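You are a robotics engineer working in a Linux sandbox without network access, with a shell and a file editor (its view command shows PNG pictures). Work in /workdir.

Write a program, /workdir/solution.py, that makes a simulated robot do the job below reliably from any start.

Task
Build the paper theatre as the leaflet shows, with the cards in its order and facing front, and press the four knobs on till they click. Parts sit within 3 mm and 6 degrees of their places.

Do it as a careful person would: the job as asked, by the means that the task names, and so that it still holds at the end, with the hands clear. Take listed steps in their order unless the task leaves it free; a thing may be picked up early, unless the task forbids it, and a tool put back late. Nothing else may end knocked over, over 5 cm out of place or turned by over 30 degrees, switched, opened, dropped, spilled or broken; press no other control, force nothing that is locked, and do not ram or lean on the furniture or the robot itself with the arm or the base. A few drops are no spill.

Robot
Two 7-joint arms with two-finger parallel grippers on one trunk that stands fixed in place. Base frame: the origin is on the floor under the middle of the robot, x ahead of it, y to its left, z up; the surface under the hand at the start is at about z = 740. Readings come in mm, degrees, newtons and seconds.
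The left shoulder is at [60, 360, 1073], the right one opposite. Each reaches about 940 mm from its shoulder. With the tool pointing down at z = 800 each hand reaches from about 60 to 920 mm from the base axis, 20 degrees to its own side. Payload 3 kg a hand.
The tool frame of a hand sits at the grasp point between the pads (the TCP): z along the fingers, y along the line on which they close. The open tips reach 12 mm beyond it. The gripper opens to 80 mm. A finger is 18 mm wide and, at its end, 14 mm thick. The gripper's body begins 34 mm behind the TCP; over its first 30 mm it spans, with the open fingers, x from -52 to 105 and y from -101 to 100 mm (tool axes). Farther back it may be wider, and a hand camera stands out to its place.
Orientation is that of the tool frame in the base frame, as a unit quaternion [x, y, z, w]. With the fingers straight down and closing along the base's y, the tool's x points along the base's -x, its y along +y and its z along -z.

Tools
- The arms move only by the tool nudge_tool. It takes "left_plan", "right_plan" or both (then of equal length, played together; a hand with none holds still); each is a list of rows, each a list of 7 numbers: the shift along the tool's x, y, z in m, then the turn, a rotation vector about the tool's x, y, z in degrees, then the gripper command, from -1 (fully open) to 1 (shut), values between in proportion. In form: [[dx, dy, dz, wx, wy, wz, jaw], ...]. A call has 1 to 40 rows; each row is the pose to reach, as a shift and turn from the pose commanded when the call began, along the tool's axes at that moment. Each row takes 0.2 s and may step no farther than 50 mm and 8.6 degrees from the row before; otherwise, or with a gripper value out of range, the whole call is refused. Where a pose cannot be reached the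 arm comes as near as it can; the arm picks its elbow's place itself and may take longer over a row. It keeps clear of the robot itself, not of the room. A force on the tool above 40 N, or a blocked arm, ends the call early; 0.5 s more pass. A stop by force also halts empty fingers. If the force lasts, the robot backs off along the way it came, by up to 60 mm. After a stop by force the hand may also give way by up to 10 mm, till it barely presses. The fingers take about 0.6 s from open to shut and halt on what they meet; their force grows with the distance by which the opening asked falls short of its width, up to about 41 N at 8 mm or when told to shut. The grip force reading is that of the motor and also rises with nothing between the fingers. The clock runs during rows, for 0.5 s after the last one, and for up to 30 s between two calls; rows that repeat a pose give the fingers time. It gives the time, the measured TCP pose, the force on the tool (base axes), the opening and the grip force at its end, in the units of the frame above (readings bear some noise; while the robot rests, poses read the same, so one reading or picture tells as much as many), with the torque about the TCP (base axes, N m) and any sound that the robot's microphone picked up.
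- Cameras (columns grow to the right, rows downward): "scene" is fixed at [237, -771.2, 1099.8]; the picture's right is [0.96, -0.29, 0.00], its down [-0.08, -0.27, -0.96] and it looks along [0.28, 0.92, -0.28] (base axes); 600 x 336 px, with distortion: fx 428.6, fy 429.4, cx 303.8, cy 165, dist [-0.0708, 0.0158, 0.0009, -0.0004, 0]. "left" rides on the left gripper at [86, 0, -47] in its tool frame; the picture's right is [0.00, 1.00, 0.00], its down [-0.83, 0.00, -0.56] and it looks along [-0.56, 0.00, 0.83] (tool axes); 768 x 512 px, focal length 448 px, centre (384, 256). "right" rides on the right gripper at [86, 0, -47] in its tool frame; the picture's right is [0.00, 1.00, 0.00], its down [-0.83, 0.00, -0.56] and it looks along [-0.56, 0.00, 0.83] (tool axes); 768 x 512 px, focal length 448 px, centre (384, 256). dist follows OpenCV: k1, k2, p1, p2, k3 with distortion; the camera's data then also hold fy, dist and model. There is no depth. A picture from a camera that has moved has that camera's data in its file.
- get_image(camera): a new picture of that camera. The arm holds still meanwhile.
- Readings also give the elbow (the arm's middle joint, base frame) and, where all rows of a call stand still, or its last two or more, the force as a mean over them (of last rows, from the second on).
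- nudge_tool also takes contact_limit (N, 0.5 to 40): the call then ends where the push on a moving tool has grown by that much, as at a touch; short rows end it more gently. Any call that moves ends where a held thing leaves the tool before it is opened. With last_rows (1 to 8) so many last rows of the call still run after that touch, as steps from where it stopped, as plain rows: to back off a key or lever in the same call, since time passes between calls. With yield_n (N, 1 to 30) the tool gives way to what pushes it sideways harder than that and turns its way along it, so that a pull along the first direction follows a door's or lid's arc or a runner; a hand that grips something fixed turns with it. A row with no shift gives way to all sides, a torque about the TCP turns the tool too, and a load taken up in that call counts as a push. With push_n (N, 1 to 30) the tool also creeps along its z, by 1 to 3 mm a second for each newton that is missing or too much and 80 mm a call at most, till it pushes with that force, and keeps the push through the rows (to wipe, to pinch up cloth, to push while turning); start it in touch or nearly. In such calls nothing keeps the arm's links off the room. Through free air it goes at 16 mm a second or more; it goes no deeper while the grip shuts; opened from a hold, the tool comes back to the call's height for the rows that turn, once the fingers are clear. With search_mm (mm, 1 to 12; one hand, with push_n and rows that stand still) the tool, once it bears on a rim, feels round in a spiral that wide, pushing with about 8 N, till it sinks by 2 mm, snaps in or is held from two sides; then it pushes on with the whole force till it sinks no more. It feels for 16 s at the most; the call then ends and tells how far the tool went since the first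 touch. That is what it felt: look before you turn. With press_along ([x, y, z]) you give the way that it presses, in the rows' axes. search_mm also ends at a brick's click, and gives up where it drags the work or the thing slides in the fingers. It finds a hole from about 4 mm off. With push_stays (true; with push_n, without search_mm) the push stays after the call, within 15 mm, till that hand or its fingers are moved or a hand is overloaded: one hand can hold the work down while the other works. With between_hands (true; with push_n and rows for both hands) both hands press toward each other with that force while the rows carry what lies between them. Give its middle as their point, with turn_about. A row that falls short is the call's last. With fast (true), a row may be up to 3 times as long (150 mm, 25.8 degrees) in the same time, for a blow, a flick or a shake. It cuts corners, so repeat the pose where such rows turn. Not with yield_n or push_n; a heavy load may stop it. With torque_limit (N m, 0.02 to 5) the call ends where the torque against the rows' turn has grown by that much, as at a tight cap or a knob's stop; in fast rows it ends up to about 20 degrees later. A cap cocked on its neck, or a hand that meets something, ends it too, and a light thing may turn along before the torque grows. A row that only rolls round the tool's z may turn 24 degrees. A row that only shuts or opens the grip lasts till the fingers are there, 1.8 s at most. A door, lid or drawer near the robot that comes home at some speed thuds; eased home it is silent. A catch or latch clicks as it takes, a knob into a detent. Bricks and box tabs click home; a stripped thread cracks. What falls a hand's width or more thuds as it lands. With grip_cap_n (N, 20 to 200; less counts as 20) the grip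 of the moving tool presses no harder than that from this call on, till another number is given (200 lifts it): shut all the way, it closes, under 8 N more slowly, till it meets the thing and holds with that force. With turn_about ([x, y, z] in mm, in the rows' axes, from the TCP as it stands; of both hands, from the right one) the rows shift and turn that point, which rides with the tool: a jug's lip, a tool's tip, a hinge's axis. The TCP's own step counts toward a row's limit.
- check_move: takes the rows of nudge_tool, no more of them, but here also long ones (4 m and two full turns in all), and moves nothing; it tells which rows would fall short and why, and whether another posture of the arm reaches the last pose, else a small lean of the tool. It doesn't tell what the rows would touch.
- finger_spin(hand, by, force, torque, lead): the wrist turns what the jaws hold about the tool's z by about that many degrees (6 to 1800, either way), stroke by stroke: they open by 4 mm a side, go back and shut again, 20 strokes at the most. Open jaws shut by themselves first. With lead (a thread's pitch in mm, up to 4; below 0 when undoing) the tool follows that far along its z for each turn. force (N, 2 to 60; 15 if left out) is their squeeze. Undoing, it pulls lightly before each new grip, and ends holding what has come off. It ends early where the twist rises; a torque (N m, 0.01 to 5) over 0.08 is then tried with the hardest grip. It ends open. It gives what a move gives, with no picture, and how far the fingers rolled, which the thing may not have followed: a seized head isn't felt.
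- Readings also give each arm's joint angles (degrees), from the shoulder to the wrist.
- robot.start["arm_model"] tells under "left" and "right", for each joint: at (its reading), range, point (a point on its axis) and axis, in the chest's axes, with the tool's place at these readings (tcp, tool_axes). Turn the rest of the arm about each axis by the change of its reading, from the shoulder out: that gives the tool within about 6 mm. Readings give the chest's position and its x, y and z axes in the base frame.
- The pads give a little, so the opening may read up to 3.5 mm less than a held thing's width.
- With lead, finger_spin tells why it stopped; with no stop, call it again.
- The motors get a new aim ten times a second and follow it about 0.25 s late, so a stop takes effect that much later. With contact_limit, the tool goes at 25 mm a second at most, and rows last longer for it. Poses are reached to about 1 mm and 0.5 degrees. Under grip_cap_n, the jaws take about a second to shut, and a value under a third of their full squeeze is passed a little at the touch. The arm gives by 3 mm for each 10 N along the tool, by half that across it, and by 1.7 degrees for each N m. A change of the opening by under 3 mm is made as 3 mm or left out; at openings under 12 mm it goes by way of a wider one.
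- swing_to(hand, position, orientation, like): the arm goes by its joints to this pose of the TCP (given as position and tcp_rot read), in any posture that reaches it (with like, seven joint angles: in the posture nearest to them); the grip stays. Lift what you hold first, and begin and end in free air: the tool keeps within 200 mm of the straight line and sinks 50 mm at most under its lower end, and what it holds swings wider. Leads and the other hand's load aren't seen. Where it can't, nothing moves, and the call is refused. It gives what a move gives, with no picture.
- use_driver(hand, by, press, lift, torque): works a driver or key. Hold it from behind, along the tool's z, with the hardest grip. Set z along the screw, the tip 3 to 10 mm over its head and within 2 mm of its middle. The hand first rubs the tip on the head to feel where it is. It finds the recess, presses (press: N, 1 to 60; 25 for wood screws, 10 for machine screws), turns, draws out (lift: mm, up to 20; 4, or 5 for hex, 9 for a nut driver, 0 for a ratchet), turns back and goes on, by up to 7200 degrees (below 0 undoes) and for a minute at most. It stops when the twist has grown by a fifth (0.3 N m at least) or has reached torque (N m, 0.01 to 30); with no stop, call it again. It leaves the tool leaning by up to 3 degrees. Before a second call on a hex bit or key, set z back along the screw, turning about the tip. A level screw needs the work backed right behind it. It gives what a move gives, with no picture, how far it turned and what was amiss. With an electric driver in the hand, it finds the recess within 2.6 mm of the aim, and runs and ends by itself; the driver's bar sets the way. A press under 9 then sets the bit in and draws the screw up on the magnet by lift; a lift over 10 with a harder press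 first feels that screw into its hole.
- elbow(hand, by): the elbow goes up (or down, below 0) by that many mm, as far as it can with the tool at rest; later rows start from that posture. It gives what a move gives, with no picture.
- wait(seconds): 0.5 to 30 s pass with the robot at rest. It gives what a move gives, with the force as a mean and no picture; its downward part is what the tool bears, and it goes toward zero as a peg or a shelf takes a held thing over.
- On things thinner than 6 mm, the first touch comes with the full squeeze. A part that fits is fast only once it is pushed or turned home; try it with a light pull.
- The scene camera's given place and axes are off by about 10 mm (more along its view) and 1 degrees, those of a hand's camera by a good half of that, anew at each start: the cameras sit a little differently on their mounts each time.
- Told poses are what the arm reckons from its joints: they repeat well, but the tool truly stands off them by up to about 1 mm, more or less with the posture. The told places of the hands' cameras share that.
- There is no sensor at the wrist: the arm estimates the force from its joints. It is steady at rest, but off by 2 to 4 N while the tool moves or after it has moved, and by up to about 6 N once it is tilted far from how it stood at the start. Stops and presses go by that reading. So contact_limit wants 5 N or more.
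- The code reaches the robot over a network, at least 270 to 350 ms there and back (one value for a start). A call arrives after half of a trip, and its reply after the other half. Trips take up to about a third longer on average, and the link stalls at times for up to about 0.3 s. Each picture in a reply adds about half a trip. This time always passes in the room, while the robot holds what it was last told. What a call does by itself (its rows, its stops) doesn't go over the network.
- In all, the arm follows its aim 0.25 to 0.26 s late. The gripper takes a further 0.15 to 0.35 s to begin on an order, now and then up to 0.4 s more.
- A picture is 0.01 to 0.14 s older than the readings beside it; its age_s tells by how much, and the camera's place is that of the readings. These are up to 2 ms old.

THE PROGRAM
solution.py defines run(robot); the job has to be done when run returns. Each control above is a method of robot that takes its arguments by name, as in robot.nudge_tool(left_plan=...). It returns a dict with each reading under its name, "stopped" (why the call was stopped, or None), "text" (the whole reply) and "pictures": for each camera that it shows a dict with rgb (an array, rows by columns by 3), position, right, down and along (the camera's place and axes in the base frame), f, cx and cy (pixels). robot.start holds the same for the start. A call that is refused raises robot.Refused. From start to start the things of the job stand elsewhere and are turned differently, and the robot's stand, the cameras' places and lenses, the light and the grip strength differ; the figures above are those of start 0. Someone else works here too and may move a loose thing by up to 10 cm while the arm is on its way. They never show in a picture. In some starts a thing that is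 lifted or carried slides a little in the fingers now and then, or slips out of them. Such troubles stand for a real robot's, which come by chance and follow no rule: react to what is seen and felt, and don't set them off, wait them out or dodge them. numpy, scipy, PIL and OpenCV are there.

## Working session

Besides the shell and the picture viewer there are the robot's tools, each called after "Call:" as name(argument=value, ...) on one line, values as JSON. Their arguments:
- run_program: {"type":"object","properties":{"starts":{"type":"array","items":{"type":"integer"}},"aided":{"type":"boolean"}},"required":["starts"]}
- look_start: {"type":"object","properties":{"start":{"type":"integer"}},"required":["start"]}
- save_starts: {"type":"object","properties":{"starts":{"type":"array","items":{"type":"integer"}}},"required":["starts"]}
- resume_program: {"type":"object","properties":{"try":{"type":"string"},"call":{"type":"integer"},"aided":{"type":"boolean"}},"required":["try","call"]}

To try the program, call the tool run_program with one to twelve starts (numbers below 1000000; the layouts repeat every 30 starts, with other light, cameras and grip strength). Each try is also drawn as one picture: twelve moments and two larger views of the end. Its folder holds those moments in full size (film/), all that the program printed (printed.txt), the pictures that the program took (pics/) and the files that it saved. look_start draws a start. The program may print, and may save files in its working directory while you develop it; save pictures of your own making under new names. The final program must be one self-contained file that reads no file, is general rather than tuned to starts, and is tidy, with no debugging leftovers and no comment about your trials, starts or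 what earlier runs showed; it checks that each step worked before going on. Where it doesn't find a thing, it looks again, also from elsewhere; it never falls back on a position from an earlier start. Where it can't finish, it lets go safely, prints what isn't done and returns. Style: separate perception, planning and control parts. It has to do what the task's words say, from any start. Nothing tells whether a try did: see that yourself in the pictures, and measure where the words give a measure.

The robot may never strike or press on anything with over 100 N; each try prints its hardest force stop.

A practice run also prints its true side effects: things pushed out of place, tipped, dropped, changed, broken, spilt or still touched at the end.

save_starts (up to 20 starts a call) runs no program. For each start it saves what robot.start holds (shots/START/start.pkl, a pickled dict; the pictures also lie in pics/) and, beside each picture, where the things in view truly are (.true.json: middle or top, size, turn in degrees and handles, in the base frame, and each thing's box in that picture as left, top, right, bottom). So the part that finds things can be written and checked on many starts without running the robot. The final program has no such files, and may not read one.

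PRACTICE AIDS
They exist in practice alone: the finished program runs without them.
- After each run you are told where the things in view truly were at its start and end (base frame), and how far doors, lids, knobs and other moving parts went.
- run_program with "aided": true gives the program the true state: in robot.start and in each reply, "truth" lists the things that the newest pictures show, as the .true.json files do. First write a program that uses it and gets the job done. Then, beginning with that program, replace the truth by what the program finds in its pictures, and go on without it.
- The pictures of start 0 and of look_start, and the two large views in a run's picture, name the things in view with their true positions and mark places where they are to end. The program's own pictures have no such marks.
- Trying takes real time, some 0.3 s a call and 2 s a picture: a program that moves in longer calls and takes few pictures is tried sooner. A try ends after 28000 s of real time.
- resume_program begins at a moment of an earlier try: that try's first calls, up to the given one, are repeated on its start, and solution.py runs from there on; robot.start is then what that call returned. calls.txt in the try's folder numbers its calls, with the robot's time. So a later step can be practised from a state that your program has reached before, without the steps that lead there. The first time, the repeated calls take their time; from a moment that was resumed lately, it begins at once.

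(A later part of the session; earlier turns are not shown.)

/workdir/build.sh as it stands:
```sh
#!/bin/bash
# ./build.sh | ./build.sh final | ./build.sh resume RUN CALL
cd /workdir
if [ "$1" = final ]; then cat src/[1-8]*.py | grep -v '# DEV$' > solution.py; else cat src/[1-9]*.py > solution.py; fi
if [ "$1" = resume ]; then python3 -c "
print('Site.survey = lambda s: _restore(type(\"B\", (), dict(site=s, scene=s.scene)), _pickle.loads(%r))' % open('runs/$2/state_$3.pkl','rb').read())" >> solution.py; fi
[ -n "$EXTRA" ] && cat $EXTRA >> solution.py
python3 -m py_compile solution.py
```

```bash
cd /workdir && cat src/50_planning.py src/55_planner.py src/56_room.py src/60_control.py
```

```text
# ======================================================================================================================
# Planning
# ======================================================================================================================

DOWN = np.diag([-1.0, 1.0, -1.0, 1.0])      # fingers down, the camera on the robot's side


def hand_pose(x, y, z, yaw=0.0, pitch=0.0):
    """The hand with its fingers down. With a pitch above zero, its camera looks more steeply down."""
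    return upright(x, y, z, yaw) @ pose(turn=(0, pitch, 0)) @ DOWN


def looking_at(point, distance, yaw, pitch=0.0):
    """The pose of a hand whose camera has the point in the middle of the picture's free part."""
    return hand_pose(*point, yaw, pitch) @ pose(-Eye.MOUNT[:3, 3] - distance * unit((-0.47, 0, 0.88)))


class Reach:
    """What one arm can reach, from the robot's own model of it."""

    def __init__(self, side, start):
        model = start["arm_model"][side]
        points = np.array(model["point"])
        axis = np.array(model["tool_axes"][2])
        to_tool = np.array(model["tcp"]) - points[5]
        self.shoulder = np.array(start["chest position"]) + points[0]
        self.full_length = length(points[3] - points[1]) + length(points[5] - points[3])
        self.tool_length = to_tool @ axis
        self.wrist_offset = length(to_tool - self.tool_length * axis)
        self.sign = 1 if side == "left" else -1
        self.roll_middle = np.mean(model["range"][6])
        self.roll_range = np.ptp(model["range"][6]) / 2

    def spare_length(self, hands):
        """How much farther the arm could stretch at these poses."""
        ray = ((self.shoulder - hands[..., None, :3, 3]) @ hands[..., :3, :3])[..., 0, :]
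        return self.full_length - np.hypot(ray[..., 2] + self.tool_length, length(ray[..., :2]) - self.wrist_offset)

    def turns(self, hands):
        """The hand's yaw, counted the way the wrist can turn, and the wrist's roll from the middle of its range."""
        yaw = np.degrees(np.arctan2(-hands[..., 1, 0] - hands[..., 0, 1], hands[..., 1, 1] - hands[..., 0, 0]))
        bearing = np.degrees(np.arctan2(hands[..., 1, 3] - self.shoulder[1], hands[..., 0, 3] - self.shoulder[0]))
        roll = wrap(self.sign * (yaw - bearing) - self.roll_middle)
        return bearing + self.sign * (roll + self.roll_middle), roll

    def strain(self, hands):
        """Zero for a comfortable pose, and 1 or more for one that is out of reach."""
        spare_roll = self.roll_range - abs(self.turns(hands)[1])
        return np.maximum((45 - self.spare_length(hands)) / 41, (60 - spare_roll) / 42).clip(0) ** 2

    def split(self, hand):
        """The hand's yaw, and its lean as a rotation vector."""
        yaw = self.turns(hand)[0]
        return yaw, offset(np.eye(4), hand @ DOWN @ upright(0, 0, 0, -yaw))[3:]

    def path(self, start, end, step, turn_step):
        """Poses on the straight way from start to end, with the wrist turning the way round that it can."""
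        (yaw0, lean0), (yaw1, lean1) = self.split(start), self.split(end)
        shift = end[:3, 3] - start[:3, 3]
        count = int(max(length(shift) / step, np.hypot(yaw1 - yaw0, length(lean1 - lean0)) / turn_step)) + 1
        shares = np.arange(1, count + 1) / count
        if length(shift) / count > 15 or abs(yaw1 - yaw0) / count > 4:
            shares = np.append(shares - 0.5 / count, 1)
        return [pose(start[:3, 3] + share * shift, lean0 + share * (lean1 - lean0))
                @ upright(0, 0, 0, yaw0 + share * (yaw1 - yaw0)) @ DOWN for share in shares]


# How each kind of thing is handled: its width in the fingers, their opening around it, the grasp point in the thing,
# the shifts and tilts within its plane that a grasp may have, and how far above its seat it enters and is let go.
Handling = collections.namedtuple("Handling", "width opening point shifts tilts entry release")
HANDLING = {"figure": Handling(4.0, 22, (0, 0, 26), (0,), (0, -9, 9, -16, 16), TAB, 0),
            "wall": Handling(13.0, 32, (0, -2.5, 100), (0, -20, 20), (0, -8, 8, -16, 16), FOOT, 0),
            "card": Handling(2.0, 18, (0, 0, 100), (0, -25, 25), (0, -8, 8, -16, 16), WALL_TOP - FLOOR, 15),
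            "roof": Handling(14.0, 36, (0, 0, 25), (0,), (0, -8, 8, -16, 16), POST_TOP - WALL_TOP, 0),
            "knob": Handling(16.5, 32, (0, 0, 15), (0,), (0,), POST_TOP - ROOF_TOP, 0),
            "post": Handling(5.0, 24, (0, 0, 0), (0,), (0,), 0, 0)}
IMPOSSIBLE = 10.0                   # the cost of each hand pose that is out of reach or has no room
FACING = ((90, -3), (60, -3), (120, -3))
ASKANCE = ((10, 15), (50, 15), (130, 15), (170, 15))
Transfer = collections.namedtuple("Transfer", "cost side part grasp seat")


def building_steps():
    """The steps of the leaflet. Each lists its parts: a name and the poses on the stage that are right for it."""
    steps = [[(name, [upright(x, y, FLOOR - TAB, yaw) for yaw in (0, 180)]) for name, (x, y) in zip(FIGURE_COLOURS, SLOTS)],
             [("wall", [upright(side * WALL_X, BOX_MIDDLE, FLOOR - FOOT, -90 * side)]) for side in SIGNS]]
    steps += [[(name, [upright(0, BOX_MIDDLE + y, FLOOR)])] for name, y in zip(CARD_COLOURS, GROOVES)]
    steps += [[("roof", [upright(0, BOX_MIDDLE, WALL_TOP, yaw) for yaw in (0, 180)])]]
    return steps + [[("knob", [upright(x, y, ROOF_TOP, yaw) for yaw in range(0, 360, 30)]) for x, y in POSTS]]


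def open_steps(scene):
    """What is left to do of the leaflet's steps."""
    taken = [part.seat[:3, 3] for part in scene.parts_of(scene["stage"])]
    steps = [[(name, seats) for name, seats in step if all(length(seats[0][:3, 3] - place) > 1 for place in taken)]
             for step in building_steps()]
    return [step for step in steps if step]


@functools.cache
def grasps(kind):
    """The ways to hold a thing: their costs, and the tool's poses in the thing's frame."""
    way = HANDLING[kind]
    choices = list(itertools.product(way.shifts, way.tilts, range(0, 360, 90 if kind in ("knob", "post") else 180)))
    return (np.array([(shift / 50) ** 2 + (tilt / 30) ** 2 for shift, tilt, _ in choices]),
            np.array([pose(np.add(way.point, (shift, 0, 0)), (0, tilt, 0)) @ upright(0, 0, 0, yaw) @ DOWN
                      for shift, tilt, yaw in choices]))


def reach_cost(reach, hands):
    """How hard it is for an arm to come down to these poses."""
    strain = np.maximum(reach.strain(hands), reach.strain(raised(hands, 140)))
    return strain + IMPOSSIBLE * (strain >= 1) + 0.1 * (reach.turns(hands)[1] / 150) ** 2


def crowding(hand, opening, points):
    """How near the hand comes to the points on its way down to a pose: from 1 on it is too near."""
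    boxes = hand_boxes(opening)
    boxes[:, 2, 0] = -260
    local = apply(inverse(hand), points)
    local = local[(length(local[:, :2]) < 125) & (local[:, 2] < 18), None]
    gaps = length(np.maximum(0, np.maximum(boxes[..., 0] - local, local - boxes[..., 1]))).min(axis=0, initial=99)
    body_gap, finger_gap = gaps[:-6].min(), gaps[-6:].min()
    return max(0.0, (16 - body_gap) / 11, (3 - finger_gap) / 2) ** 2


def room_cost(hand, opening, points):
    cost = crowding(hand, opening, points)
    return cost + IMPOSSIBLE * (cost >= 1)


def viewpoints(scene, reach, base, distance, sides):
    """The hand poses from which an arm's camera can look at a thing from the given sides (its yaw and the pitch)."""
    hands = [looking_at(base.pose[:3, 3] + (0, 0, 45), distance, yaw_of(base.pose) + sign * yaw, pitch)
             for yaw, pitch in sides for sign in SIGNS]
    leaflet = scene.obstacles(*scene.things)
    return [hand for hand in hands if reach.strain(hand) < 0.4 and hand[0, 3] > 300 and not crowding(hand, 80, leaflet)]


def circling(scene, reach, point, distance):
    """Up to four hand poses from which an arm's camera sees a point from different sides."""
    leaflet, hands = scene.obstacles(*scene.things), []
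    for yaw in range(0, 360, 20):
        for pitch in (0, 18, -15):
            hand = looking_at(point, distance, yaw, pitch)
            if (reach.strain(hand) < 0.4 and hand[0, 3] > 300 and not crowding(hand, 80, leaflet)
                    and not hidden_from((hand @ Eye.MOUNT)[:3, 3], [point + (0, 0, 20)], scene.things)[0]):
                hands.append(hand)
                break
    hands.sort(key=lambda hand: reach.turns(hand)[1])
    return [hands[index] for index in sorted(set(np.linspace(0, len(hands) - 1, 4 * bool(hands)).round().astype(int)))]


def stepping_back(scene, reach, hand):
    """A pose near this one from which the camera also sees what is now straight below it."""
    leaflet = scene.obstacles(*scene.things)
    hands = [pose(shift * unit(hand[:3, 0] * (1, 1, 0))) @ hand @ pose(turn=(0, pitch, 0)) for shift, pitch in ((80, 0), (40, 10), (0, 20))]
    return min(hands, key=lambda other: max(reach.strain(other), 0.3) + crowding(other, 0, leaflet))


def transfers(scene, reaches, name, seats):
    """For each loose part of that name and each arm: the costs, by reach alone, of all seats and grasps."""
    stage = scene["stage"]
    for part in scene.things:
        if part.name == name and part.parent is not stage:
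            costs, hands = grasps(part.kind)
            at_seats = stage.pose @ np.array(seats)[:, None] @ hands
            for side, reach in reaches.items():
                yield part, side, costs + reach_cost(reach, part.pose @ hands) + reach_cost(reach, at_seats)


def plan_transfer(scene, reaches, step):
    """The easiest way to bring one of a step's parts to its seat."""
    options = [Transfer(cost, side, part, grasps(part.kind)[1][grasp], seats[seat]) for name, seats in step
               for part, side, costs in transfers(scene, reaches, name, seats)
               for (seat, grasp), cost in np.ndenumerate(costs)]
    obstacles = functools.cache(scene.obstacles)
    best = options[0]._replace(cost=np.inf)
    for option in sorted(options, key=lambda option: option.cost):
        cost, _, part, grasp, seat = option
        way = HANDLING[part.kind]
        for hand in (grasp, part.pose @ grasp, raised(scene["stage"].pose @ seat @ grasp, way.release)):
            if cost < best.cost:
                cost += room_cost(hand, way.opening, part.shape.cloud if hand is grasp else obstacles(part))
        if cost < best.cost:
            best = option._replace(cost=cost)
    return best


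Slide = collections.namedtuple("Slide", "cost side part grasp way")
FRICTION_RADIUS = 105.0             # of the stage on the table: it tells how the stage turns when a post is pulled


def free_spot(scene, reach, part, grasp):
    """The place on the table where a part that is held by this grasp is best set down."""
    def cost(place):
        hand = place @ grasp
        return (2 * IMPOSSIBLE * (not scene.has_room(part, place)) + reach_cost(reach, hand)
                + room_cost(hand, HANDLING[part.kind].opening, obstacles))

    obstacles = scene.obstacles(part)
    margin = part.shape.bounds[1][2] + 20           # should it topple, it stays on the table
    xs, ys = (np.arange(low + margin, high - margin, 25) for low, high in zip(*scene.field))
    return min((upright(x, y, TABLE, yaw) for x in xs for y in ys for yaw in range(0, 360, 90)), key=cost)


def slides(scene, base):
    """Ways along which a thing can be slid over the table: its poses, and what it may be held by for that."""
    shares = np.linspace(0, 1, 6)
    pulls = [distance * upright(0, 0, 0, bearing)[:3, 0] for distance in (22, 43, 70, 100) for bearing in range(0, 360, 30)]
    kinds = ("wall", "roof") if base.kind == "stage" else ("wall", "card", "figure")
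    handles = [part for part in scene.parts_of(base) if part.kind in kinds]
    for pull, turn in itertools.product([np.zeros(3)] + pulls, (0, -14, 14, -26, 26)) if handles else []:
        yield [pose(share * pull) @ base.pose @ upright(0, 0, 0, share * turn) for share in shares], handles
    for (x, y), pull in itertools.product(POSTS, pulls) if base.kind == "stage" else []:
        way = [base.pose]
        for share in np.diff(shares):
            post = apply(way[-1], (x, y, 0))
            lever = post - way[-1][:3, 3]
            turn = np.degrees(np.cross(lever, share * pull)[2] / (lever @ lever + FRICTION_RADIUS ** 2))
            way.append(pose(post + share * pull, (0, 0, turn)) @ pose(-post) @ way[-1])
        yield way, [Thing("post", post_tip_shape(depth), upright(x, y, POST_TOP - depth), base) for depth in (18, 3)]


def slide_cost(scene, base, way):
    """What speaks against sliding a thing along a way: things in the way, and ending far from where it stood."""
    if not all(scene.has_room(base, place) for place in way[2:]):
        return np.inf
    moved, away = (length(offset(start, way[-1]).reshape(2, 3)) / (45, 27) for start in (way[0], base.seat))
    return 0.6 + 0.15 * moved.sum() + (away.max() > 1) * (0.5 if base.kind == "stage" else 5)


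def outlook(scene, reaches, steps):
    """How hard these steps will be, by reach alone."""
    costs = [min(costs.min() for _, _, costs in transfers(scene, reaches, *job)) for step in steps for job in step]
    return 0.25 * np.minimum(costs, 3 + np.array(costs) / 20).sum()


def best_handle(scene, reaches, way, handles):
    """The easiest way to hold a thing while it slides along a way."""
    best = Slide(IMPOSSIBLE, None, None, None, way)
    for part, (side, reach) in itertools.product(handles, reaches.items()):
        costs, hands = grasps(part.kind)
        opening, base = HANDLING[part.kind].opening, part.parent
        for cost, grasp in zip(costs + reach_cost(reach, np.array(way)[:, None] @ part.local @ hands).max(axis=0), hands):
            if cost < best.cost:
                cost += room_cost(part.pose @ grasp, opening, scene.obstacles(part))
                cost += room_cost(way[-1] @ part.local @ grasp, opening, scene.obstacles(base, *scene.parts_of(base)))
            if cost < best.cost - 0.05:
                best = Slide(cost, side, part, grasp, way)
    return best


def plan_slide(scene, reaches, steps, transfer):
    """A slide of the stage or of a stand that makes an awkward transfer easier, or None."""
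    options = []
    for base in filter(None, (scene["stage"], transfer.part.parent)):
        for way, handles in list(slides(scene, base)):
            cost = slide_cost(scene, base, way)
            if cost < np.inf:
                with scene.supposing(base, way[-1]):
                    cost += outlook(scene, reaches, steps)
                    least = min(costs.min() for job in steps[0] for _, _, costs in transfers(scene, reaches, *job))
                options.append((cost + least, cost, base, way, handles))
    best, lowest = None, transfer.cost + outlook(scene, reaches, steps)
    for bound, cost, base, way, handles in sorted(options, key=lambda option: option[0]):
        if bound >= lowest:
            break
        with scene.supposing(base, way[-1]):
            cost += plan_transfer(scene, reaches, steps[0]).cost
        slide = best_handle(scene, reaches, way, handles if cost < lowest else [])
        if slide.part is not None and cost + slide.cost / 2 < lowest:
            best, lowest = slide, cost + slide.cost / 2
    return best


# ======================================================================================================================
# Control
# ======================================================================================================================

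OPEN = 80.0


class Trouble(Exception):
    """A step did not work."""


class Lost(Trouble):
    """The place of a part is no longer known."""

    def __init__(self, part, reason):
        super().__init__(f"the {part.name} {reason}")
        self.part = part


class Arm:
    """One arm with its gripper and its camera."""

    def __init__(self, robot, side):
        self.robot, self.side = robot, side
        self.reach = Reach(side, robot.start)
        self.eye = Eye()
        self.reply = robot.start
        self.bias = np.zeros(3)     # from the reading of the tool's place to where the camera's place puts it
        self.aim = self.pose
        self.opening = self.width
        self.hand = Thing("hand", Shape(), self.pose)
        self.pads = Thing("pads", Shape(), parent=self.hand)
        self.load = None
        self.clicks = 0
        self.rest = hand_pose(380, self.reach.sign * 560, 1060)

    @property
    def pose(self):
        turn = Rotation.from_quat(self.reply[self.side + "_tcp_rot"]).as_rotvec(degrees=True)
        return pose(self.reply[self.side + "_position"] + self.bias, turn)

    @property
    def width(self):
        return self.reply[self.side + "_width"]

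    @property
    def force(self):
        return np.array(self.reply[self.side + "_contact_force"])

    @property
    def holding(self):
        return self.load is not None and self.width > max(0.7, HANDLING[self.load.kind].width - 3)

    def look(self):
        picture = self.robot.get_image(camera=self.side)["pictures"][self.side]
        view = View(picture, self.eye, self.width)
        self.bias = self.bias + (view.hand[:3, 3] - self.pose[:3, 3]) / 2
        self.aim = between(self.aim, view.hand, 0.6)
        self.hand.local = view.hand
        return view

    def bringing(self, place):
        """The pose of the hand that has its load at this place."""
        return place @ inverse(self.pads.local @ self.load.local)

    def _send(self, poses, **options):
        jaw = float(np.clip(1 - 2 * self.opening / OPEN, -1, 1))
        rows = []
        for hand in poses:
            step = offset(self.aim, hand)
            if rows and length(step[3:] - rows[-1][3:6]) > 90:
                step[3:] -= 360 * unit(step[3:])
            rows.append([*(step[:3] / 1000).tolist(), *step[3:].tolist(), jaw])
        try:
            self.reply = self.robot.nudge_tool(**{self.side + "_plan": rows}, **options)
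        except self.robot.Refused as refusal:
            raise Trouble(f"a move was refused: {refusal}") from refusal
        stop = self.reply["stopped"]
        self.hand.local = self.pose
        self.aim = poses[-1] if not stop else self._nearest_on([self.aim] + poses) if "row's line" in stop else self.pose
        self.clicks += any(sound in str(self.reply.get("heard")) for sound in ("snap", "click"))
        log("   !!", stop, self.reply.get("heard"), self.width, level=3 * (not self.reply.get("heard") and (not stop or "row's line" in stop)))  # DEV
        if self.load is not None and not self.holding:
            part, self.load = self.load, None
            raise Lost(part, "slipped out of the fingers")
        return stop

    def play(self, poses, **options):
        """Goes through the poses, one row each. Returns why the arm was stopped, or None."""
        for first in range(0, len(poses), 40):
            stop = self._send(poses[first:first + 40], **options)
            if not stop and length(offset(self.aim, self.pose)) > 3 and length(self.force) < 8:
                log("   LAG", offset(self.aim, self.pose))  # DEV
                stop = self._send([self.aim] * 6)       # near its full stretch the arm lags behind
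            if stop:
                return stop
            if length(offset(self.aim, self.pose)) > 15:
                self.aim = self.pose
                return "the arm fell short"
        return None

    def _nearest_on(self, poses):
        """The pose on the way through these poses that is nearest to the hand."""
        way = [between(start, end, share) for start, end in zip(poses, poses[1:]) for share in np.linspace(0, 1, 26)]
        reached = self.pose[:3, 3]
        return min(way, key=lambda hand: length(hand[:3, 3] - reached))

    def move(self, *targets, step=40.0, turn_step=7.0, **options):
        """Goes straight from target to target. Returns why the arm was stopped, or None."""
        poses = []
        for start, end in zip((self.aim,) + targets, targets):
            poses += poses[-1:] * (step > 10) + self.reach.path(start, end, step, turn_step)
        return self.play(poses, **options)

    def glide(self, *targets, **options):
        """A move through free air. Its end tells how the commanded pose really lies."""
        stop = self.move(*targets, **options)
        if stop:
            raise Trouble(f"the {self.side} arm did not get there: {stop}")
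        if length(offset(self.aim, self.pose)) > 2:
            self.aim = self.pose

    def creep(self, *targets, limit=10.0):
        """A slow move that ends at a touch. Returns why the arm was stopped, or None."""
        return self.move(*targets, step=5.0, turn_step=2.0, contact_limit=limit)

    def above(self, hand, height):
        """The pose, raised as far as it takes to bring the hand and its load above the height."""
        points = [corner for box in hand_boxes(self.opening) for corner in itertools.product(*box)]
        if self.load is not None:
            points += list(apply(self.pads.local @ self.load.local, self.load.shape.corners))
        return raised(hand, max(0.0, height - apply(hand, points)[:, 2].min()))

    def travel(self, target, height):
        """Goes up to the height, across, and down to the target."""
        stops = [self.above(end, height) for end in (self.aim, target) if self.above(end, height)[2, 3] > end[2, 3] + 2]
        pace = {} if self.load is None else {"step": 30.0, "turn_step": 6.0}
        self.glide(*stops, target, **pace)

    def grip(self, opening):
        self.opening = opening
        self.play([self.aim])

    def withdraw(self, opening, height):
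        """Opens the fingers and takes them straight up, to above the height."""
        self.grip(opening)
        self.glide(self.above(raised(self.aim, 70), height), step=20)
```

```bash
cd /workdir && cat src/65_site.py src/68_fitting.py src/70_job.py src/90_dev.py
```

```text
# Hand poses from which the left camera overlooks the table: x, y, z, yaw and pitch. The right one mirrors them.
OVERLOOKS = [(560, 30, 1130, 0, 15), (670, 220, 1120, 0, 15), (500, 220, 1130, 0, 20)]
MORE_OVERLOOKS = [(700, 60, 1100, -20, 15), (640, 380, 1120, 0, 20), (430, 330, 1110, 0, 25), (430, 60, 1110, -20, 25)]


class Site:
    """The two arms at the table. Moves them about, and keeps the scene up to date with what their cameras show."""

    def __init__(self, robot):
        self.arms = {side: Arm(robot, side) for side in ("left", "right")}
        self.reaches = {side: arm.reach for side, arm in self.arms.items()}
        self.scene = Scene()

    def park(self, but=None):
        for arm in self.arms.values():
            if arm is not but and length(offset(arm.aim, arm.rest)) > 20:
                arm.travel(arm.rest, self.scene.headroom())

    def go(self, arm, target):
        """Takes an arm to a pose, once the other one is out of the way."""
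        self.park(but=arm)
        arm.travel(target, self.scene.headroom())

    def look_from(self, arm, hand):
        self.go(arm, arm.above(hand, self.scene.headroom()))
        return arm.look()

    def overlook(self, arm, spots):
        sign = arm.reach.sign
        return [self.look_from(arm, hand_pose(x, sign * y, z, sign * yaw, pitch)) for x, y, z, yaw, pitch in spots]

    def survey(self):
        """Calibrates the cameras, and finds and names all things of the kit."""
        scene, views = self.scene, []
        for arm in self.arms.values():
            views += self.calibrate(arm)
        for arm in (None, *reversed(self.arms.values())):
            fresh = self.overlook(arm, OVERLOOKS + MORE_OVERLOOKS) if arm and scene.missing() else views
            for kind in scene.missing():
                scene.discover(kind, fresh)
        if scene.missing():
            raise Trouble("not found: " + ", ".join(scene.missing()))
        scene.stake_out(views)
        for name in ("card rack", "figure stand"):
            if not self.inspect(scene[name], self.arms.values(), scene.name_parts):
                raise Trouble(f"cannot tell the parts on the {name} apart")

    def calibrate(self, arm):
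        """Calibrates an arm's camera by looking at the stage from several sides. Returns the views."""
        scene, views, sightings = self.scene, [], []
        for spots, turn in ((OVERLOOKS, 0), (MORE_OVERLOOKS, -20), (OVERLOOKS, 15)):
            views = self.overlook(arm, spots)
            sightings += [(view.told, scene.sight_stage(view)) for view in views]
            for yaw, pitch in ((-5, -10), (55, -5), (105, 0), (150, 15)) if "stage" not in scene.missing() else ():
                hand = looking_at(scene["stage"].pose[:3, 3] + (0, 0, 35), 320, -arm.reach.sign * (yaw + turn), pitch)
                if arm.reach.strain(hand) < 0.7:
                    views.append(self.look_from(arm, hand))
                    sightings.append((views[-1].told, scene.sight_stage(views[-1])))
            place = arm.eye.calibrate([sighting for sighting in sightings if sighting[1] is not None])
            if place is not None:
                scene["stage"].local = place
                return views
        raise Trouble(f"the {arm.side} camera does not show the stage well enough")

    def inspect(self, base, arms, check=None):
        """Looks at a thing from one side after another. Tells whether a view shows it and passes the check."""
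        distance = 260 if check and base.kind == "figure stand" else 400
        for sides in (FACING, FACING if check and base.kind != "stage" else ASKANCE):
            options = [(arm, hand) for arm in arms for hand in viewpoints(self.scene, arm.reach, base, distance, sides)]
            for arm, hand in sorted(options, key=lambda option: length(offset(option[0].aim, option[1])))[:3]:
                view = self.look_from(arm, hand)
                if self.scene.follow(view, base) and (check is None or check(view, base)):
                    return True
        return False

    def watch(self, arm, base):
        """Looks at a thing on the table. Returns the view, or None where something was not at its known place."""
        view = arm.look()
        steady = True
        for thing in [base] + self.scene.strays(view, base):
            before = thing.pose
            found = self.scene.follow(view, thing)
            if not found and not self.inspect(thing, [arm]):
                raise Trouble(f"cannot make out the {thing.name}")
            steady = steady and found and length(offset(before, thing.pose)) < 8
            log("   MOVED", thing.name, found, offset(before, thing.pose), level=3 * steady)  # DEV
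        return view if steady else None


class Fitting:
    """Brings the part in a hand home: to its seat on the stage, or back to the one on its stand."""

    NUDGES = ((0, 0), (0, 0), (0, 0.8), (0, -0.8), (0.8, 0), (-0.8, 0))     # where to aim in one try after another
    HOPS = ((1.2, 0), (-1.2, 0), (0, 1), (0, -1), (2.4, 0), (-2.4, 0))       # along the hand's axes

    def __init__(self, site, arm, base, seat):
        self.site, self.scene, self.arm, self.base, self.seat = site, site.scene, arm, base, seat
        self.part, self.way = arm.load, HANDLING[arm.load.kind]
        self.nudge = np.eye(4)
        self.enter = {"card": self.slide_in, "roof": self.put_over, "knob": self.press_on}.get(self.part.kind, self.slot_in)
        if base.kind != "stage":
            self.way = self.way._replace(entry=max(0, base.shape.bounds[1][2] - seat[2, 3]), release=0)
            self.enter = self.put_over if self.part.kind == "knob" else self.slot_in

    @property
    def place(self):
        return self.base.pose @ self.seat @ self.nudge

    @property
    def height(self):
        return offset(self.place, self.part.pose)[2]

    def run(self):
        """Ends with the part in its seat, still between the fingers."""
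        for x, y in self.NUDGES:
            self.nudge = pose((x, y, 0))
            self.line_up()
            if self.enter():
                self.arm.load, self.part.parent = None, self.base
                self.part.local = self.part.seat = self.seat
                return
            log("   FAILED", self.part.name, self.arm.look() and "")  # DEV
            if self.height > self.way.entry + 3:
                self.hang_lower()
            self.arm.glide(raised(self.arm.aim, max(5, self.way.entry + 10 - self.height)), step=8)
        raise Trouble(f"the {self.part.name} does not go in")

    def look(self):
        """Finds the seat and the part anew. Returns the view, or None where either was not where it was thought."""
        view = self.site.watch(self.arm, self.base)
        if view is None:
            return None
        before = self.arm.pads.local
        if not self.scene.find_in_hand(view, self.arm.pads):
            raise Trouble(f"cannot make out the {self.part.name} in the fingers")
        log("   at", offset(self.place, self.part.pose))  # DEV
        return view if length(offset(before, self.arm.pads.local)) < 5 else None

    def line_up(self):
        """Ends with the part closely above the way into its seat."""
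        arm, entry = self.arm, self.way.entry
        aside = pose((0, -4 * (self.part.kind == "wall"), 0))       # a wall passes the posts on its way down
        for _ in range(6):
            hand = arm.bringing(raised(self.place, self.way.release))
            if arm.reach.strain(hand) > 1.15 or crowding(hand, self.way.opening, self.scene.obstacles(self.part)) > 1.6:
                raise Trouble(f"the hand cannot get to the place of the {self.part.name} with this grasp")
            hand = arm.bringing(raised(self.place @ aside, entry + 40))
            loose = self.enter == self.slide_in and all(part.kind != "card" for part in self.scene.parts_of(self.base))
            self.site.go(arm, arm.above(stepping_back(self.scene, arm.reach, hand) if loose else hand, self.scene.headroom()))
            view = self.look()
            if view:
                if loose:
                    self.scene.gauge_walls(view)
                arm.glide(arm.bringing(raised(self.place @ aside, entry + 35)), step=10)
                if arm.creep(arm.bringing(raised(self.place @ aside, entry + 22)), arm.bringing(raised(self.place, entry + 9))):
                    self.hang_lower()
                elif self.look():
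                    return
        raise Trouble(f"the {self.base.name} does not stay in its place")

    def hang_lower(self):
        """The part touched too soon. Unless a new look shows why, it has slid down in the fingers."""
        log("   EARLY touch", self.height)  # DEV
        if self.look() and self.height > self.way.entry + 3:
            pads = self.arm.pads
            pads.local = pads.seat = inverse(self.arm.hand.pose) @ raised(pads.pose, self.way.entry - self.height)

    def lower(self, *ways, limit=7):
        """Lowers the part through poses relative to its place, till it is there or touches. Returns its height."""
        self.arm.creep(*[self.arm.bringing(self.place @ way) for way in ways], limit=limit)
        log("   lowered", offset(self.place, self.part.pose), self.arm.force, bool(self.arm.reply["stopped"]), _extra(self.arm.reply))  # DEV
        return self.height

    def ground(self, view):
        """The part touches a rim of known height. That settles its distance from the camera, which pictures tell poorly."""
        corners = apply(self.part.pose, self.part.shape.corners)
        lowest = corners[corners[:, 2] < corners[:, 2].min() + 0.5]
        ray = unit(min(lowest - view.pose[:3, 3], key=length))
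        shift = ray * np.clip((self.place[2, 3] + self.way.entry - lowest[:, 2].min()) / ray[2], -2.5, 2.5)
        self.arm.pads.local = inverse(view.hand) @ pose(shift) @ self.arm.pads.pose
        log("   grounded", shift)  # DEV

    def slot_in(self):
        """A flat part goes into a slot. If it lands on the rim, it is lined up anew and rubbed across the slot."""
        slant, swing = (0.0, 0.9) if self.part.kind == "figure" else (1.2, 1.2)
        slant = pose(turn=(0, slant * np.sign(self.place[:3, 0] @ self.arm.aim[:3, 0]), 0))
        self.lower(raised(slant, self.way.entry + 3.5), slant)
        for x in (0, 0, 1.2, -1.2):
            view = 3.5 <= self.height <= self.way.entry + 3 and self.look()
            if not view:
                break
            self.ground(view)
            rim = [pose((x, 0, self.height + 0.7)) @ slant]
            rim += [pose((x, 0, self.height + 98.3), (angle, 0, 0)) @ raised(slant, -100) for angle in (0, -swing, swing, 0)]
            self.arm.move(*[self.arm.bringing(self.place @ way) for way in rim], step=1.5, turn_step=0.25)
            log("   rubbed", offset(self.place, self.part.pose), self.arm.force, bool(self.arm.reply["stopped"]))  # DEV
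            self.lower(pose((x, 0, 0)) @ slant)
        return self.height < 3.5

    def slide_in(self):
        """A card goes down its grooves. Where the walls lean together, it enters corner first and spreads them."""
        left, right = sorted(apply(wall.local, (0, -4, 112))[0] for wall in self.scene.walls())
        ways = [((left + right) / 2, 3, 0)]
        if right - left < 128:
            ways = [(right - 64.3, 6, 2.5), (right - 64.3, -0.3, 2.5), (left + 64.6, -0.3, 2.5), (left + 64.3, -3, 0)]
        ways = [pose((x, 0, self.way.entry + z), (0, tilt, 0)) for x, z, tilt in ways + [(0, -8, 0)]]
        return self.lower(*ways, pose((0, 0, self.way.release)), limit=9) < self.way.release + 3

    def put_over(self):
        """A part with holes goes over the posts. If it lands on them, it hops about till it finds the way."""
        rim = self.way.entry
        self.lower(pose((0, 0, rim + 3)), pose(), limit=8)
        axes = self.place[:3, :3].T @ self.arm.aim[:3, :2]
        for hop in self.HOPS:
            if not max(3, rim - 3.5) < self.height < rim + 3:
                break
            self.arm.move(raised(self.arm.aim, 2.5), step=2)
            self.nudge = pose(axes @ hop * (1, 1, 0))
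            self.lower(*[pose((0, 0, self.height))] * 2, pose(), limit=8)
        return self.height < 3

    def press_on(self):
        """A knob goes over its post and is pressed till it clicks."""
        clicks = self.arm.clicks
        self.put_over()
        for limit in (24, 34):
            if self.height < self.way.entry - 3.5 and (self.arm.clicks == clicks or limit == 24):
                self.lower(pose((0, 0, -0.42 * limit)), limit=limit)
        return self.arm.clicks > clicks


# ======================================================================================================================
# The job
# ======================================================================================================================

AWKWARD = 2.2                       # from this cost of a transfer on, it is worth sliding something into a better place
PATIENCE = 5                        # so many setbacks are put up with


class Builder:
    """Works through the leaflet's steps."""

    def __init__(self, robot):
        self.site = Site(robot)
        self.scene = self.site.scene

    def seize(self, arm, part, grasp):
        """Closes the fingers on a part where it stands. Returns False where things turn out to stand elsewhere."""
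        way, base = HANDLING[part.kind], part.parent or part
        arm.opening = OPEN
        self.site.go(arm, arm.above(raised(part.pose @ grasp, 70), self.scene.headroom()))
        if not self.site.watch(arm, base):
            return False
        arm.opening = way.opening
        arm.glide(raised(part.pose @ grasp, part.shape.bounds[1][2] - way.point[2] + 25), step=20)
        view = self.site.watch(arm, base)
        if not view:
            return False
        if part in self.scene.parts_of(base):
            share = self.scene.focus(view, part)
            log("   focus", round(share, 2), offset(part.seat, part.local))  # DEV
        if arm.creep(part.pose @ grasp):
            raise Trouble(f"the hand touched something on its way to the {part.name}")
        arm.grip(0)
        log("   gripped", arm.width, arm.reply[arm.side + "_grip_force"], arm.force, offset(part.pose @ grasp, arm.pose))  # DEV
        if abs(arm.width - way.width) > 1.5:
            arm.grip(way.opening)
            raise Trouble(f"the {part.name} is not in the fingers")
        return True

    def lift(self, arm, part, grasp):
        flat = part.kind != "knob"      # the fingers centre a part, and leave it free only between their faces
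        miss = offset(arm.pose, part.pose @ grasp) * (flat, 0, 1, 0, flat, 0)
        self.scene.vacate(part)
        arm.load, arm.pads.local, arm.pads.seat = part, pose(), pose()
        part.parent, part.local = arm.pads, pose(miss[:3], miss[3:]) @ inverse(grasp)
        arm.glide(raised(arm.aim, 20), step=5)

    def drag(self, slide):
        """Slides the stage or a stand over the table."""
        arm, base = self.site.arms[slide.side], slide.part.parent
        log("SLIDE", base.name, slide.part.name, slide.side, round(slide.cost, 2), offset(slide.way[0], slide.way[-1]))  # DEV
        if self.seize(arm, slide.part, slide.grasp):
            hold, start = inverse(base.pose) @ arm.aim, base.pose @ inverse(slide.way[0])
            arm.creep(*[start @ place @ hold for place in slide.way[1:]], limit=15)
            log("   dragged", arm.force, bool(arm.reply["stopped"]))  # DEV
            base.local = levelled(arm.aim @ inverse(hold), TABLE)
            arm.withdraw(HANDLING[slide.part.kind].opening, self.scene.headroom())
            self.site.watch(arm, base)
            log("   off by", offset(start @ slide.way[-1], base.pose))  # DEV

    def transfer(self, plan):
        """Takes a part to its seat on the stage. Where that fails, the part is put back."""
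        arm, part, stage = self.site.arms[plan.side], plan.part, self.scene["stage"]
        stand, slot = part.parent, part.seat
        log("PICK", part.name, plan.side, round(plan.cost, 2), offset(DOWN, plan.grasp))  # DEV
        if not self.seize(arm, part, plan.grasp):
            return
        try:
            self.lift(arm, part, plan.grasp)
            Fitting(self.site, arm, stage, plan.seat).run()
        except Trouble:
            if arm.load is not None:
                self.put_back(arm, stand, slot)
            raise
        arm.withdraw(HANDLING[part.kind].opening, self.scene.headroom())
        for wall in self.scene.walls() if part.kind == "card" else ():
            wall.local = wall.seat
        self.verify(arm, part)

    def put_back(self, arm, stand, slot):
        """Gets rid of the part in a hand: into its slot on its stand, or else onto a free spot of the table."""
        part = arm.load
        log("TROUBLE, putting back")  # DEV
        try:
            if stand is not None:
                Fitting(self.site, arm, stand, slot).run()
                arm.withdraw(HANDLING[part.kind].opening, self.scene.headroom())
        finally:
            if arm.load is not None:
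                self.set_down(arm)

    def set_down(self, arm):
        part = arm.load
        place = free_spot(self.scene, arm.reach, part, arm.bringing(pose()))
        self.site.go(arm, arm.bringing(raised(place, 30)))
        arm.creep(arm.bringing(raised(place, -5)))
        arm.load, part.parent, part.local = None, None, place
        arm.withdraw(HANDLING[part.kind].opening, self.scene.headroom())
        if part.kind != "roof":
            raise Lost(part, "had to be laid on the table")

    def verify(self, arm, part):
        """Makes sure that a part sits in its seat, if need be from other sides."""
        view, base = arm.look(), part.parent
        if not (self.scene.follow(view, base) and self.scene.is_seated(view, part)):
            if not self.site.inspect(base, self.site.arms.values(), lambda view, _: self.scene.is_seated(view, part)):
                raise Lost(part, "is not in its place")

    def advance(self, steps):
        """Does the next thing: brings a part to its seat, or makes room for that."""
        plan = plan_transfer(self.scene, self.site.reaches, steps[0])
        slide = plan.cost > AWKWARD and plan_slide(self.scene, self.site.reaches, steps, plan)
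        if slide:
            self.drag(slide)
        elif plan.cost < IMPOSSIBLE:
            self.transfer(plan)
        else:
            raise Trouble(f"no arm can bring the {plan.part.name} to its place")

    def build(self):
        self.site.survey()
        setbacks = 0
        for _ in range(60):
            steps = open_steps(self.scene)
            if not steps or setbacks > PATIENCE or self.scene.lost:
                return
            _snapshot(self)  # DEV
            try:
                self.advance(steps)
            except Trouble as trouble:
                print(f"Setback: {trouble}.")
                log("TROUBLE", trouble)  # DEV
                setbacks += 1
                if isinstance(trouble, Lost):
                    self.scene.forget(trouble.part)
                    self.scene.lost.append(trouble.part)
                    _aftermath(self)  # DEV
                self.free_hands()

    def free_hands(self):
        """Lets go of whatever the hands still hold."""
        for arm in self.site.arms.values():
            with contextlib.suppress(Trouble):
                if arm.load is not None:
                    self.set_down(arm)
                elif not arm.opening:
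                    arm.withdraw(min(arm.width + 18, OPEN), self.scene.headroom())

    def undone(self):
        steps = building_steps() if "stage" in self.scene.missing() else open_steps(self.scene)
        return [name for step in steps for name, _ in step]


def run(robot):
    builder = Builder(robot)
    try:
        builder.build()
    except Trouble as trouble:
        print(f"Cannot go on: {trouble}.")
    finally:
        builder.free_hands()
        with contextlib.suppress(Trouble):
            builder.site.park()
    print("Not done: " + ", ".join(builder.undone()) if builder.undone() else "The theatre is built.")


# ---- development only: records the robot's replies
import pickle as _pickle, time as _time
class _Rec:
    def __init__(s, robot):
        s._r = robot; s.start = robot.start; s.Refused = robot.Refused; s._f = open('rec.pkl', 'wb'); s._n = 0
        s._dump('start', {}, robot.start)
    def _dump(s, name, kw, r):
        r = dict(r); r['pictures'] = {k: {**p, 'rgb': cv2.imencode('.png', np.asarray(p['rgb'], np.uint8))[1]} for k, p in r.get('pictures', {}).items()}
        _pickle.dump((name, kw, r), s._f); s._f.flush()
    def __getattr__(s, name):
        def call(**kw):
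            r = getattr(s._r, name)(**kw); s._n += 1; s._dump(name, kw, r); _LOG['n'] = s._n
            return r
        return call
_LOG = {'n': 0}
def log(*a, level=0):
    if level <= 1: print(f"[{_LOG['n']}]", *a, flush=True, file=_LOG.setdefault('f', None) or _LOG.__setitem__('f', open('log.txt', 'w')) or _LOG['f'])
def _extra(r):
    return {k: v for k, v in r.items() if not k.startswith(('left', 'right', 'chest', 'stopped', 'text', 'time', 'truth', 'pictures'))}
def _snapshot(b):
    T = b.scene.things
    st = {'things': [(t.kind, t.name, T.index(t.parent) if t.parent in T else None, t.local, t.seat) for t in T],
          'arms': {k: (a.bias, a.eye.correction, a.aim, a.opening) for k, a in b.site.arms.items()}, 'field': b.scene.field, 'leaflet': b.scene.leaflet.local}
    _pickle.dump(st, open(f"state_{_LOG['n']}.pkl", 'wb'))
def _restore(b, st):
    proto = {t.kind: t for k in Scene.BASES for t in stocked(k)}
    T = b.scene.things = [Thing(k, figure_shape(FIGURE_PROFILES[n]) if k == 'figure' else proto[k].shape, l, None, n) for k, n, p, l, s in st['things']]
    for t, (k, n, p, l, s) in zip(T, st['things']): t.parent = None if p is None else T[p]; t.seat = s
    b.scene.field, b.scene.leaflet = st['field'], Thing('leaflet', leaflet_shape(), st['leaflet'])
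    for k, a in b.site.arms.items(): a.bias, a.eye.correction, a.aim, a.opening = st['arms'][k]; a.bias = np.zeros(3) if isinstance(a.bias, list) else a.bias
_look = Arm.look
def _look2(arm):
    view = _look(arm); S = _LOG.get('site')
    if S is not None and S.scene.leaflet is not None:
        T = S.scene.things
        st = {'things': [(t.kind, t.name, T.index(t.parent) if t.parent in T else None if t.parent is None else -1, t.local, t.seat) for t in T],
              'eye': arm.eye.correction, 'pads': (arm.pads.local, arm.pads.seat), 'width': arm.width, 'side': arm.side, 'n': _LOG['n']}
        with open(_LOG.get('looks', 'looks.pkl'), 'ab') as f: _pickle.dump(st, f)
    return view
Arm.look = _look2
_site_init = Site.__init__
def _site_init2(s, robot): _site_init(s, robot); _LOG['site'] = s
Site.__init__ = _site_init2
def _aftermath(b):
    for a in b.site.arms.values():
        if length(offset(a.aim, a.rest)) > 20:
            a.opening = OPEN; a.look(); b.site.overlook(a, OVERLOOKS[:1])
_run = run
def run(robot):
    np.set_printoptions(precision=2, suppress=True, linewidth=200)
    t = _time.time()
    _run(_Rec(robot))
    print('real', round(_time.time() - t), 'cpu', round(_time.process_time()))
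```

```bash
cd /workdir && ./build.sh && tail -3 solution.py && cat dev/t38.py && cat dev/x_drop.py && cat dev/lib.py | head -60 && cat dev/ev.sh dev/lg.sh
```

```text
    t = _time.time()
    _run(_Rec(robot))
    print('real', round(_time.time() - t), 'cpu', round(_time.process_time()))
from lib import *
import re
ims=[]
for d in sorted(glob.glob('/workdir/runs/019*')):
    run=os.path.basename(d); rec=None
    for m in re.finditer(r'DROP (\w+) (\d+) (\d+) (\d+) (.*)',open(d+'/log.txt').read()):
        name,n0,n1,n2,T=m[1],int(m[2]),int(m[3]),int(m[4]),eval(m[5]); tag=run[9:]+name
        if not T or sys.argv[1:] and not any(re.search(a,tag) for a in sys.argv[1:]): continue
        if rec is None: rec=load(run); L=looks(run); st=pickle.load(open(glob.glob(d+'/state*')[0],'rb'))
        out=[]; LEVEL[0]=int(os.environ.get('LV',-1))
        for a,b in ((n0,n1),(n1,n2+1)):
            S=[situation(rec,L[n]) for n in L if a<n<b]
            if not S: continue
            sc=S[0][0]; V=[s[1] for s in S]; sc.leaflet=Thing('leaflet',leaflet_shape(),st['leaflet']); sc.field=st['field']
            kind='figure' if name in FIGURE_PROFILES else 'card' if name in CARD_COLOURS else name
            part=Thing(kind,figure_shape(FIGURE_PROFILES[name]) if kind=='figure' else globals()[kind+'_shape'](),name=name)
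            part.local=prev if out and good else reading(rec[n0][2],L[min(n for n in L if n>n0)]['side'])@DOWN
            t=time.time(); se=Search(sc,part,V); share=se.run() if not os.environ.get('MAP') else 0
            prev=part.local; good=share>.6
            out.append(f'{len(V)}v {share:.2f} err {length(apply(part.pose,part.shape.middle)-T[0][0]):.0f} tilt {np.degrees(np.arccos(part.pose[2,2])):.0f} {time.time()-t:.0f}s')
        print(tag,T[0][2],'|',' | '.join(out),flush=True)
        if os.environ.get('MAP'):
            ims.append(np.hstack([cv2.resize(V[1].rgb[:,:,::-1],None,fx=.5,fy=.5),np.dstack([127.5*(1+se.stains[1].sharp.max(0))]*3)]).clip(0,255).astype(np.uint8)[::-1,::-1]); continue
        v=max(V,key=lambda v:tally(v,sc.things+[part],[part])[1]); im=overlay(v,[part],sc.things+[part],rot=False)
        c=v.project(np.array(T[0][0]))*2; r=330 if kind in('card','wall') else 110
        im=cv2.resize(cv2.getRectSubPix(im,(2*r,2*r),tuple(map(float,c))),(260,260),interpolation=cv2.INTER_AREA)[::-1,::-1].copy(); cv2.putText(im,tag,(3,16),0,.6,(0,0,255),2); ims.append(im)
montage(ims,2,sc=.8) if os.environ.get('MAP') else montage(ims,6)


def _build(b):
    S, sc = b.site, b.scene
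    S.survey(); _snapshot(b)
    rng = np.random.default_rng(int(sc['stage'].pose[0, 3] * 10))
    figs = list(rng.permutation(list(FIGURE_COLOURS))); cards = list(rng.permutation(list(CARD_COLOURS)))
    for name in ['knob', figs[0], figs[1], 'wall', cards[0], cards[1]]:
        job = [j for st in building_steps() for j in st if j[0] == name]
        plan = plan_transfer(sc, S.reaches, job); arm, part = S.arms[plan.side], plan.part
        try:
            if not (b.seize(arm, part, plan.grasp) or b.seize(arm, part, plan.grasp)): continue
            b.lift(arm, part, plan.grasp)
            if rng.random() < 0.4: arm.glide(raised(arm.aim, rng.uniform(15, 50)))
            else:
                shift = (sc['stage'].pose[:3, 3] - arm.aim[:3, 3]) * (1, 1, 0) * rng.uniform(0.1, 0.55)
                S.go(arm, arm.above(pose(shift, (0, 0, rng.uniform(-15, 15)) if 0 else (0, 0, 0)) @ arm.aim @ upright(0, 0, 0, rng.uniform(-15, 15)), sc.headroom()))
            point = np.array([*arm.aim[:2, 3], TABLE]); arm.load = None; sc.forget(part); arm.grip(OPEN); arm.grip(OPEN)
            n0 = _LOG['n']
            for hand in circling(sc, arm.reach, point, 420): S.look_from(arm, hand)
            key = {'wall': 'side wall', 'knob': 'roof knob'}.get(name, name)
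            T = [t for t in arm.robot.get_image(camera=arm.side)['truth'] if key in t['name']]
            T = [t for t in T if all(length(apply(p.pose, p.shape.middle) - t['centre']) > 8 for p in sc.things)]
            n1 = _LOG['n']
            if T and T[0]['centre'][2] > 700:
                for hand in circling(sc, arm.reach, np.array(T[0]['centre']), 280)[::-1]: S.look_from(arm, hand)
            log('DROP', name, n0, n1, _LOG['n'], [(t['centre'], t['yaw'], t.get('tilt')) for t in T])
        except Trouble as t:
            log('TROUBLE', t); b.free_hands()
Builder.build = _build
import glob,json,pickle,sys,time,os
os.environ.setdefault('OPENBLAS_NUM_THREADS','1')
for _f in sorted(glob.glob('/workdir/src/[1-8]*.py')): exec(compile(open(_f).read(),_f,'exec'))
from scipy.spatial.transform import Rotation as Rot
def reading(d,h):
    M=np.eye(4); M[:3,:3]=Rot.from_quat(d[h+'_tcp_rot']).as_matrix(); M[:3,3]=d[h+'_position']; return M
def truth(s):
    th={}
    for c in ['scene','left','right']:
        for t in json.load(open(f'/workdir/shots/{s%30}/pics/000_{c}.true.json'))['things']: th[(t['name'],tuple(t['centre']))]=t
    L=list(th.values()); g=lambda n:[t for t in L if t['name']==n]
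    P=lambda t,z=740:upright(t['centre'][0],t['centre'][1],z,t['yaw'])
    o={'stage':P(g('theatre stage')[0]),'roof':P(g('theatre roof')[0])}
    o['card rack']=P(g('mountain card')[0])@pose((0,-42,0))
    w=g('side wall'); c=(np.array(w[0]['centre'])+w[1]['centre'])/2; o['wall stand']=upright(c[0],c[1],740,w[0]['yaw'])
    o['figure stand']=P(g('tree figure')[0])@pose((-55,0,0))
    o['knob strip']=P(g('roof knob')[0])@pose((67.5,0,0))
    return o
def overlay(view,things,world,sc=2,rot=True):
    im=cv2.resize(np.clip(view.rgb,0,255).astype(np.uint8)[:,:,::-1],None,fx=sc,fy=sc,interpolation=cv2.INTER_CUBIC)
    for t in things:
        tr=Trace(view,t,world).search(2.5)
        ok=((np.abs(tr.places)<1)&(tr.strengths>0.1)).any(1)
        for q,o in zip(tr.pixels,ok): cv2.circle(im,tuple(np.round((q+.5)*sc-.5).astype(int)),1,(255,0,0) if o else (0,0,255),-1)
    return cv2.rotate(im,cv2.ROTATE_180) if rot else im
np.set_printoptions(precision=2,suppress=True,linewidth=200)
def load(run):
    f=open(glob.glob(f'/workdir/runs/{run}')[0]+'/rec.pkl','rb'); out=[]
    while True:
        try: n,kw,r=pickle.load(f)
        except Exception: break
        out.append((n,kw,r))
    return out
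def decode(p):
    return {**p,'rgb':cv2.imdecode(p['rgb'],1)}
def views_of(run):
    rec=load(run); eyes={'left':Eye(),'right':Eye()}; last=rec[0][2]; out=[]
    for i,(n,kw,r) in enumerate(rec):
        if 'left_position' in r: last=r
        if n=='get_image':
            h=kw['camera']; v=View(decode(r['pictures'][h]),eyes[h],last[h+'_width']); v.side=h; v.n=i; v.truth=r.get('truth'); out.append(v)
    return out
def montage(ims,cols,out='/tmp/m.png',sc=1):
    ims=[cv2.resize(i,None,fx=sc,fy=sc,interpolation=cv2.INTER_AREA) for i in ims]
    h=max(i.shape[0] for i in ims);w=max(i.shape[1] for i in ims); rows=(len(ims)+cols-1)//cols
    M=np.zeros((rows*h,cols*w,3),np.uint8)
    for k,i in enumerate(ims): M[k//cols*h:k//cols*h+i.shape[0],k%cols*w:k%cols*w+i.shape[1]]=i
    cv2.imwrite(out,M)
LEVEL=[int(os.environ.get('LV',0))]
_LOG={'n':0}
def log(*a,level=0):
    if level<=LEVEL[0]: print(f"[{_LOG['n']}]",*a)
def cal_views(run):
    V=views_of(run); import re
    for l in open(glob.glob(f'/workdir/runs/{run}')[0]+'/log.txt'):
        m=re.search(r'calibrated (\w+) \[(.*?)\]',l)
        if m:
            c=np.array(m[2].split(),float)
            for v in V:
                if v.side==m[1]: v.eye.correction=pose(c[:3],c[3:])
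#!/bin/bash
# ev.sh RUNGLOB : notable events of runs
for d in /workdir/runs/$1*; do echo "== $(basename $d) $(head -1 $d/printed.txt)"; grep -E "MOVED|SLID |TROUBLE|FAILED|!!|DROP|WRONG|LAG|EARLY" $d/log.txt | grep -v "snap" | sed 's/  */ /g' | cut -c1-${W:-150} | head -${N:-14}; done
#!/bin/bash
# lg.sh RUN FROM TO
awk -v a=$2 -v b=$3 '{n=substr($1,2)+0; if(n>=a&&n<=b)print}' /workdir/runs/$1*/log.txt | sed 's/  */ /g' | grep -vE "${X:-zzzz}" | cut -c1-${W:-140}
```

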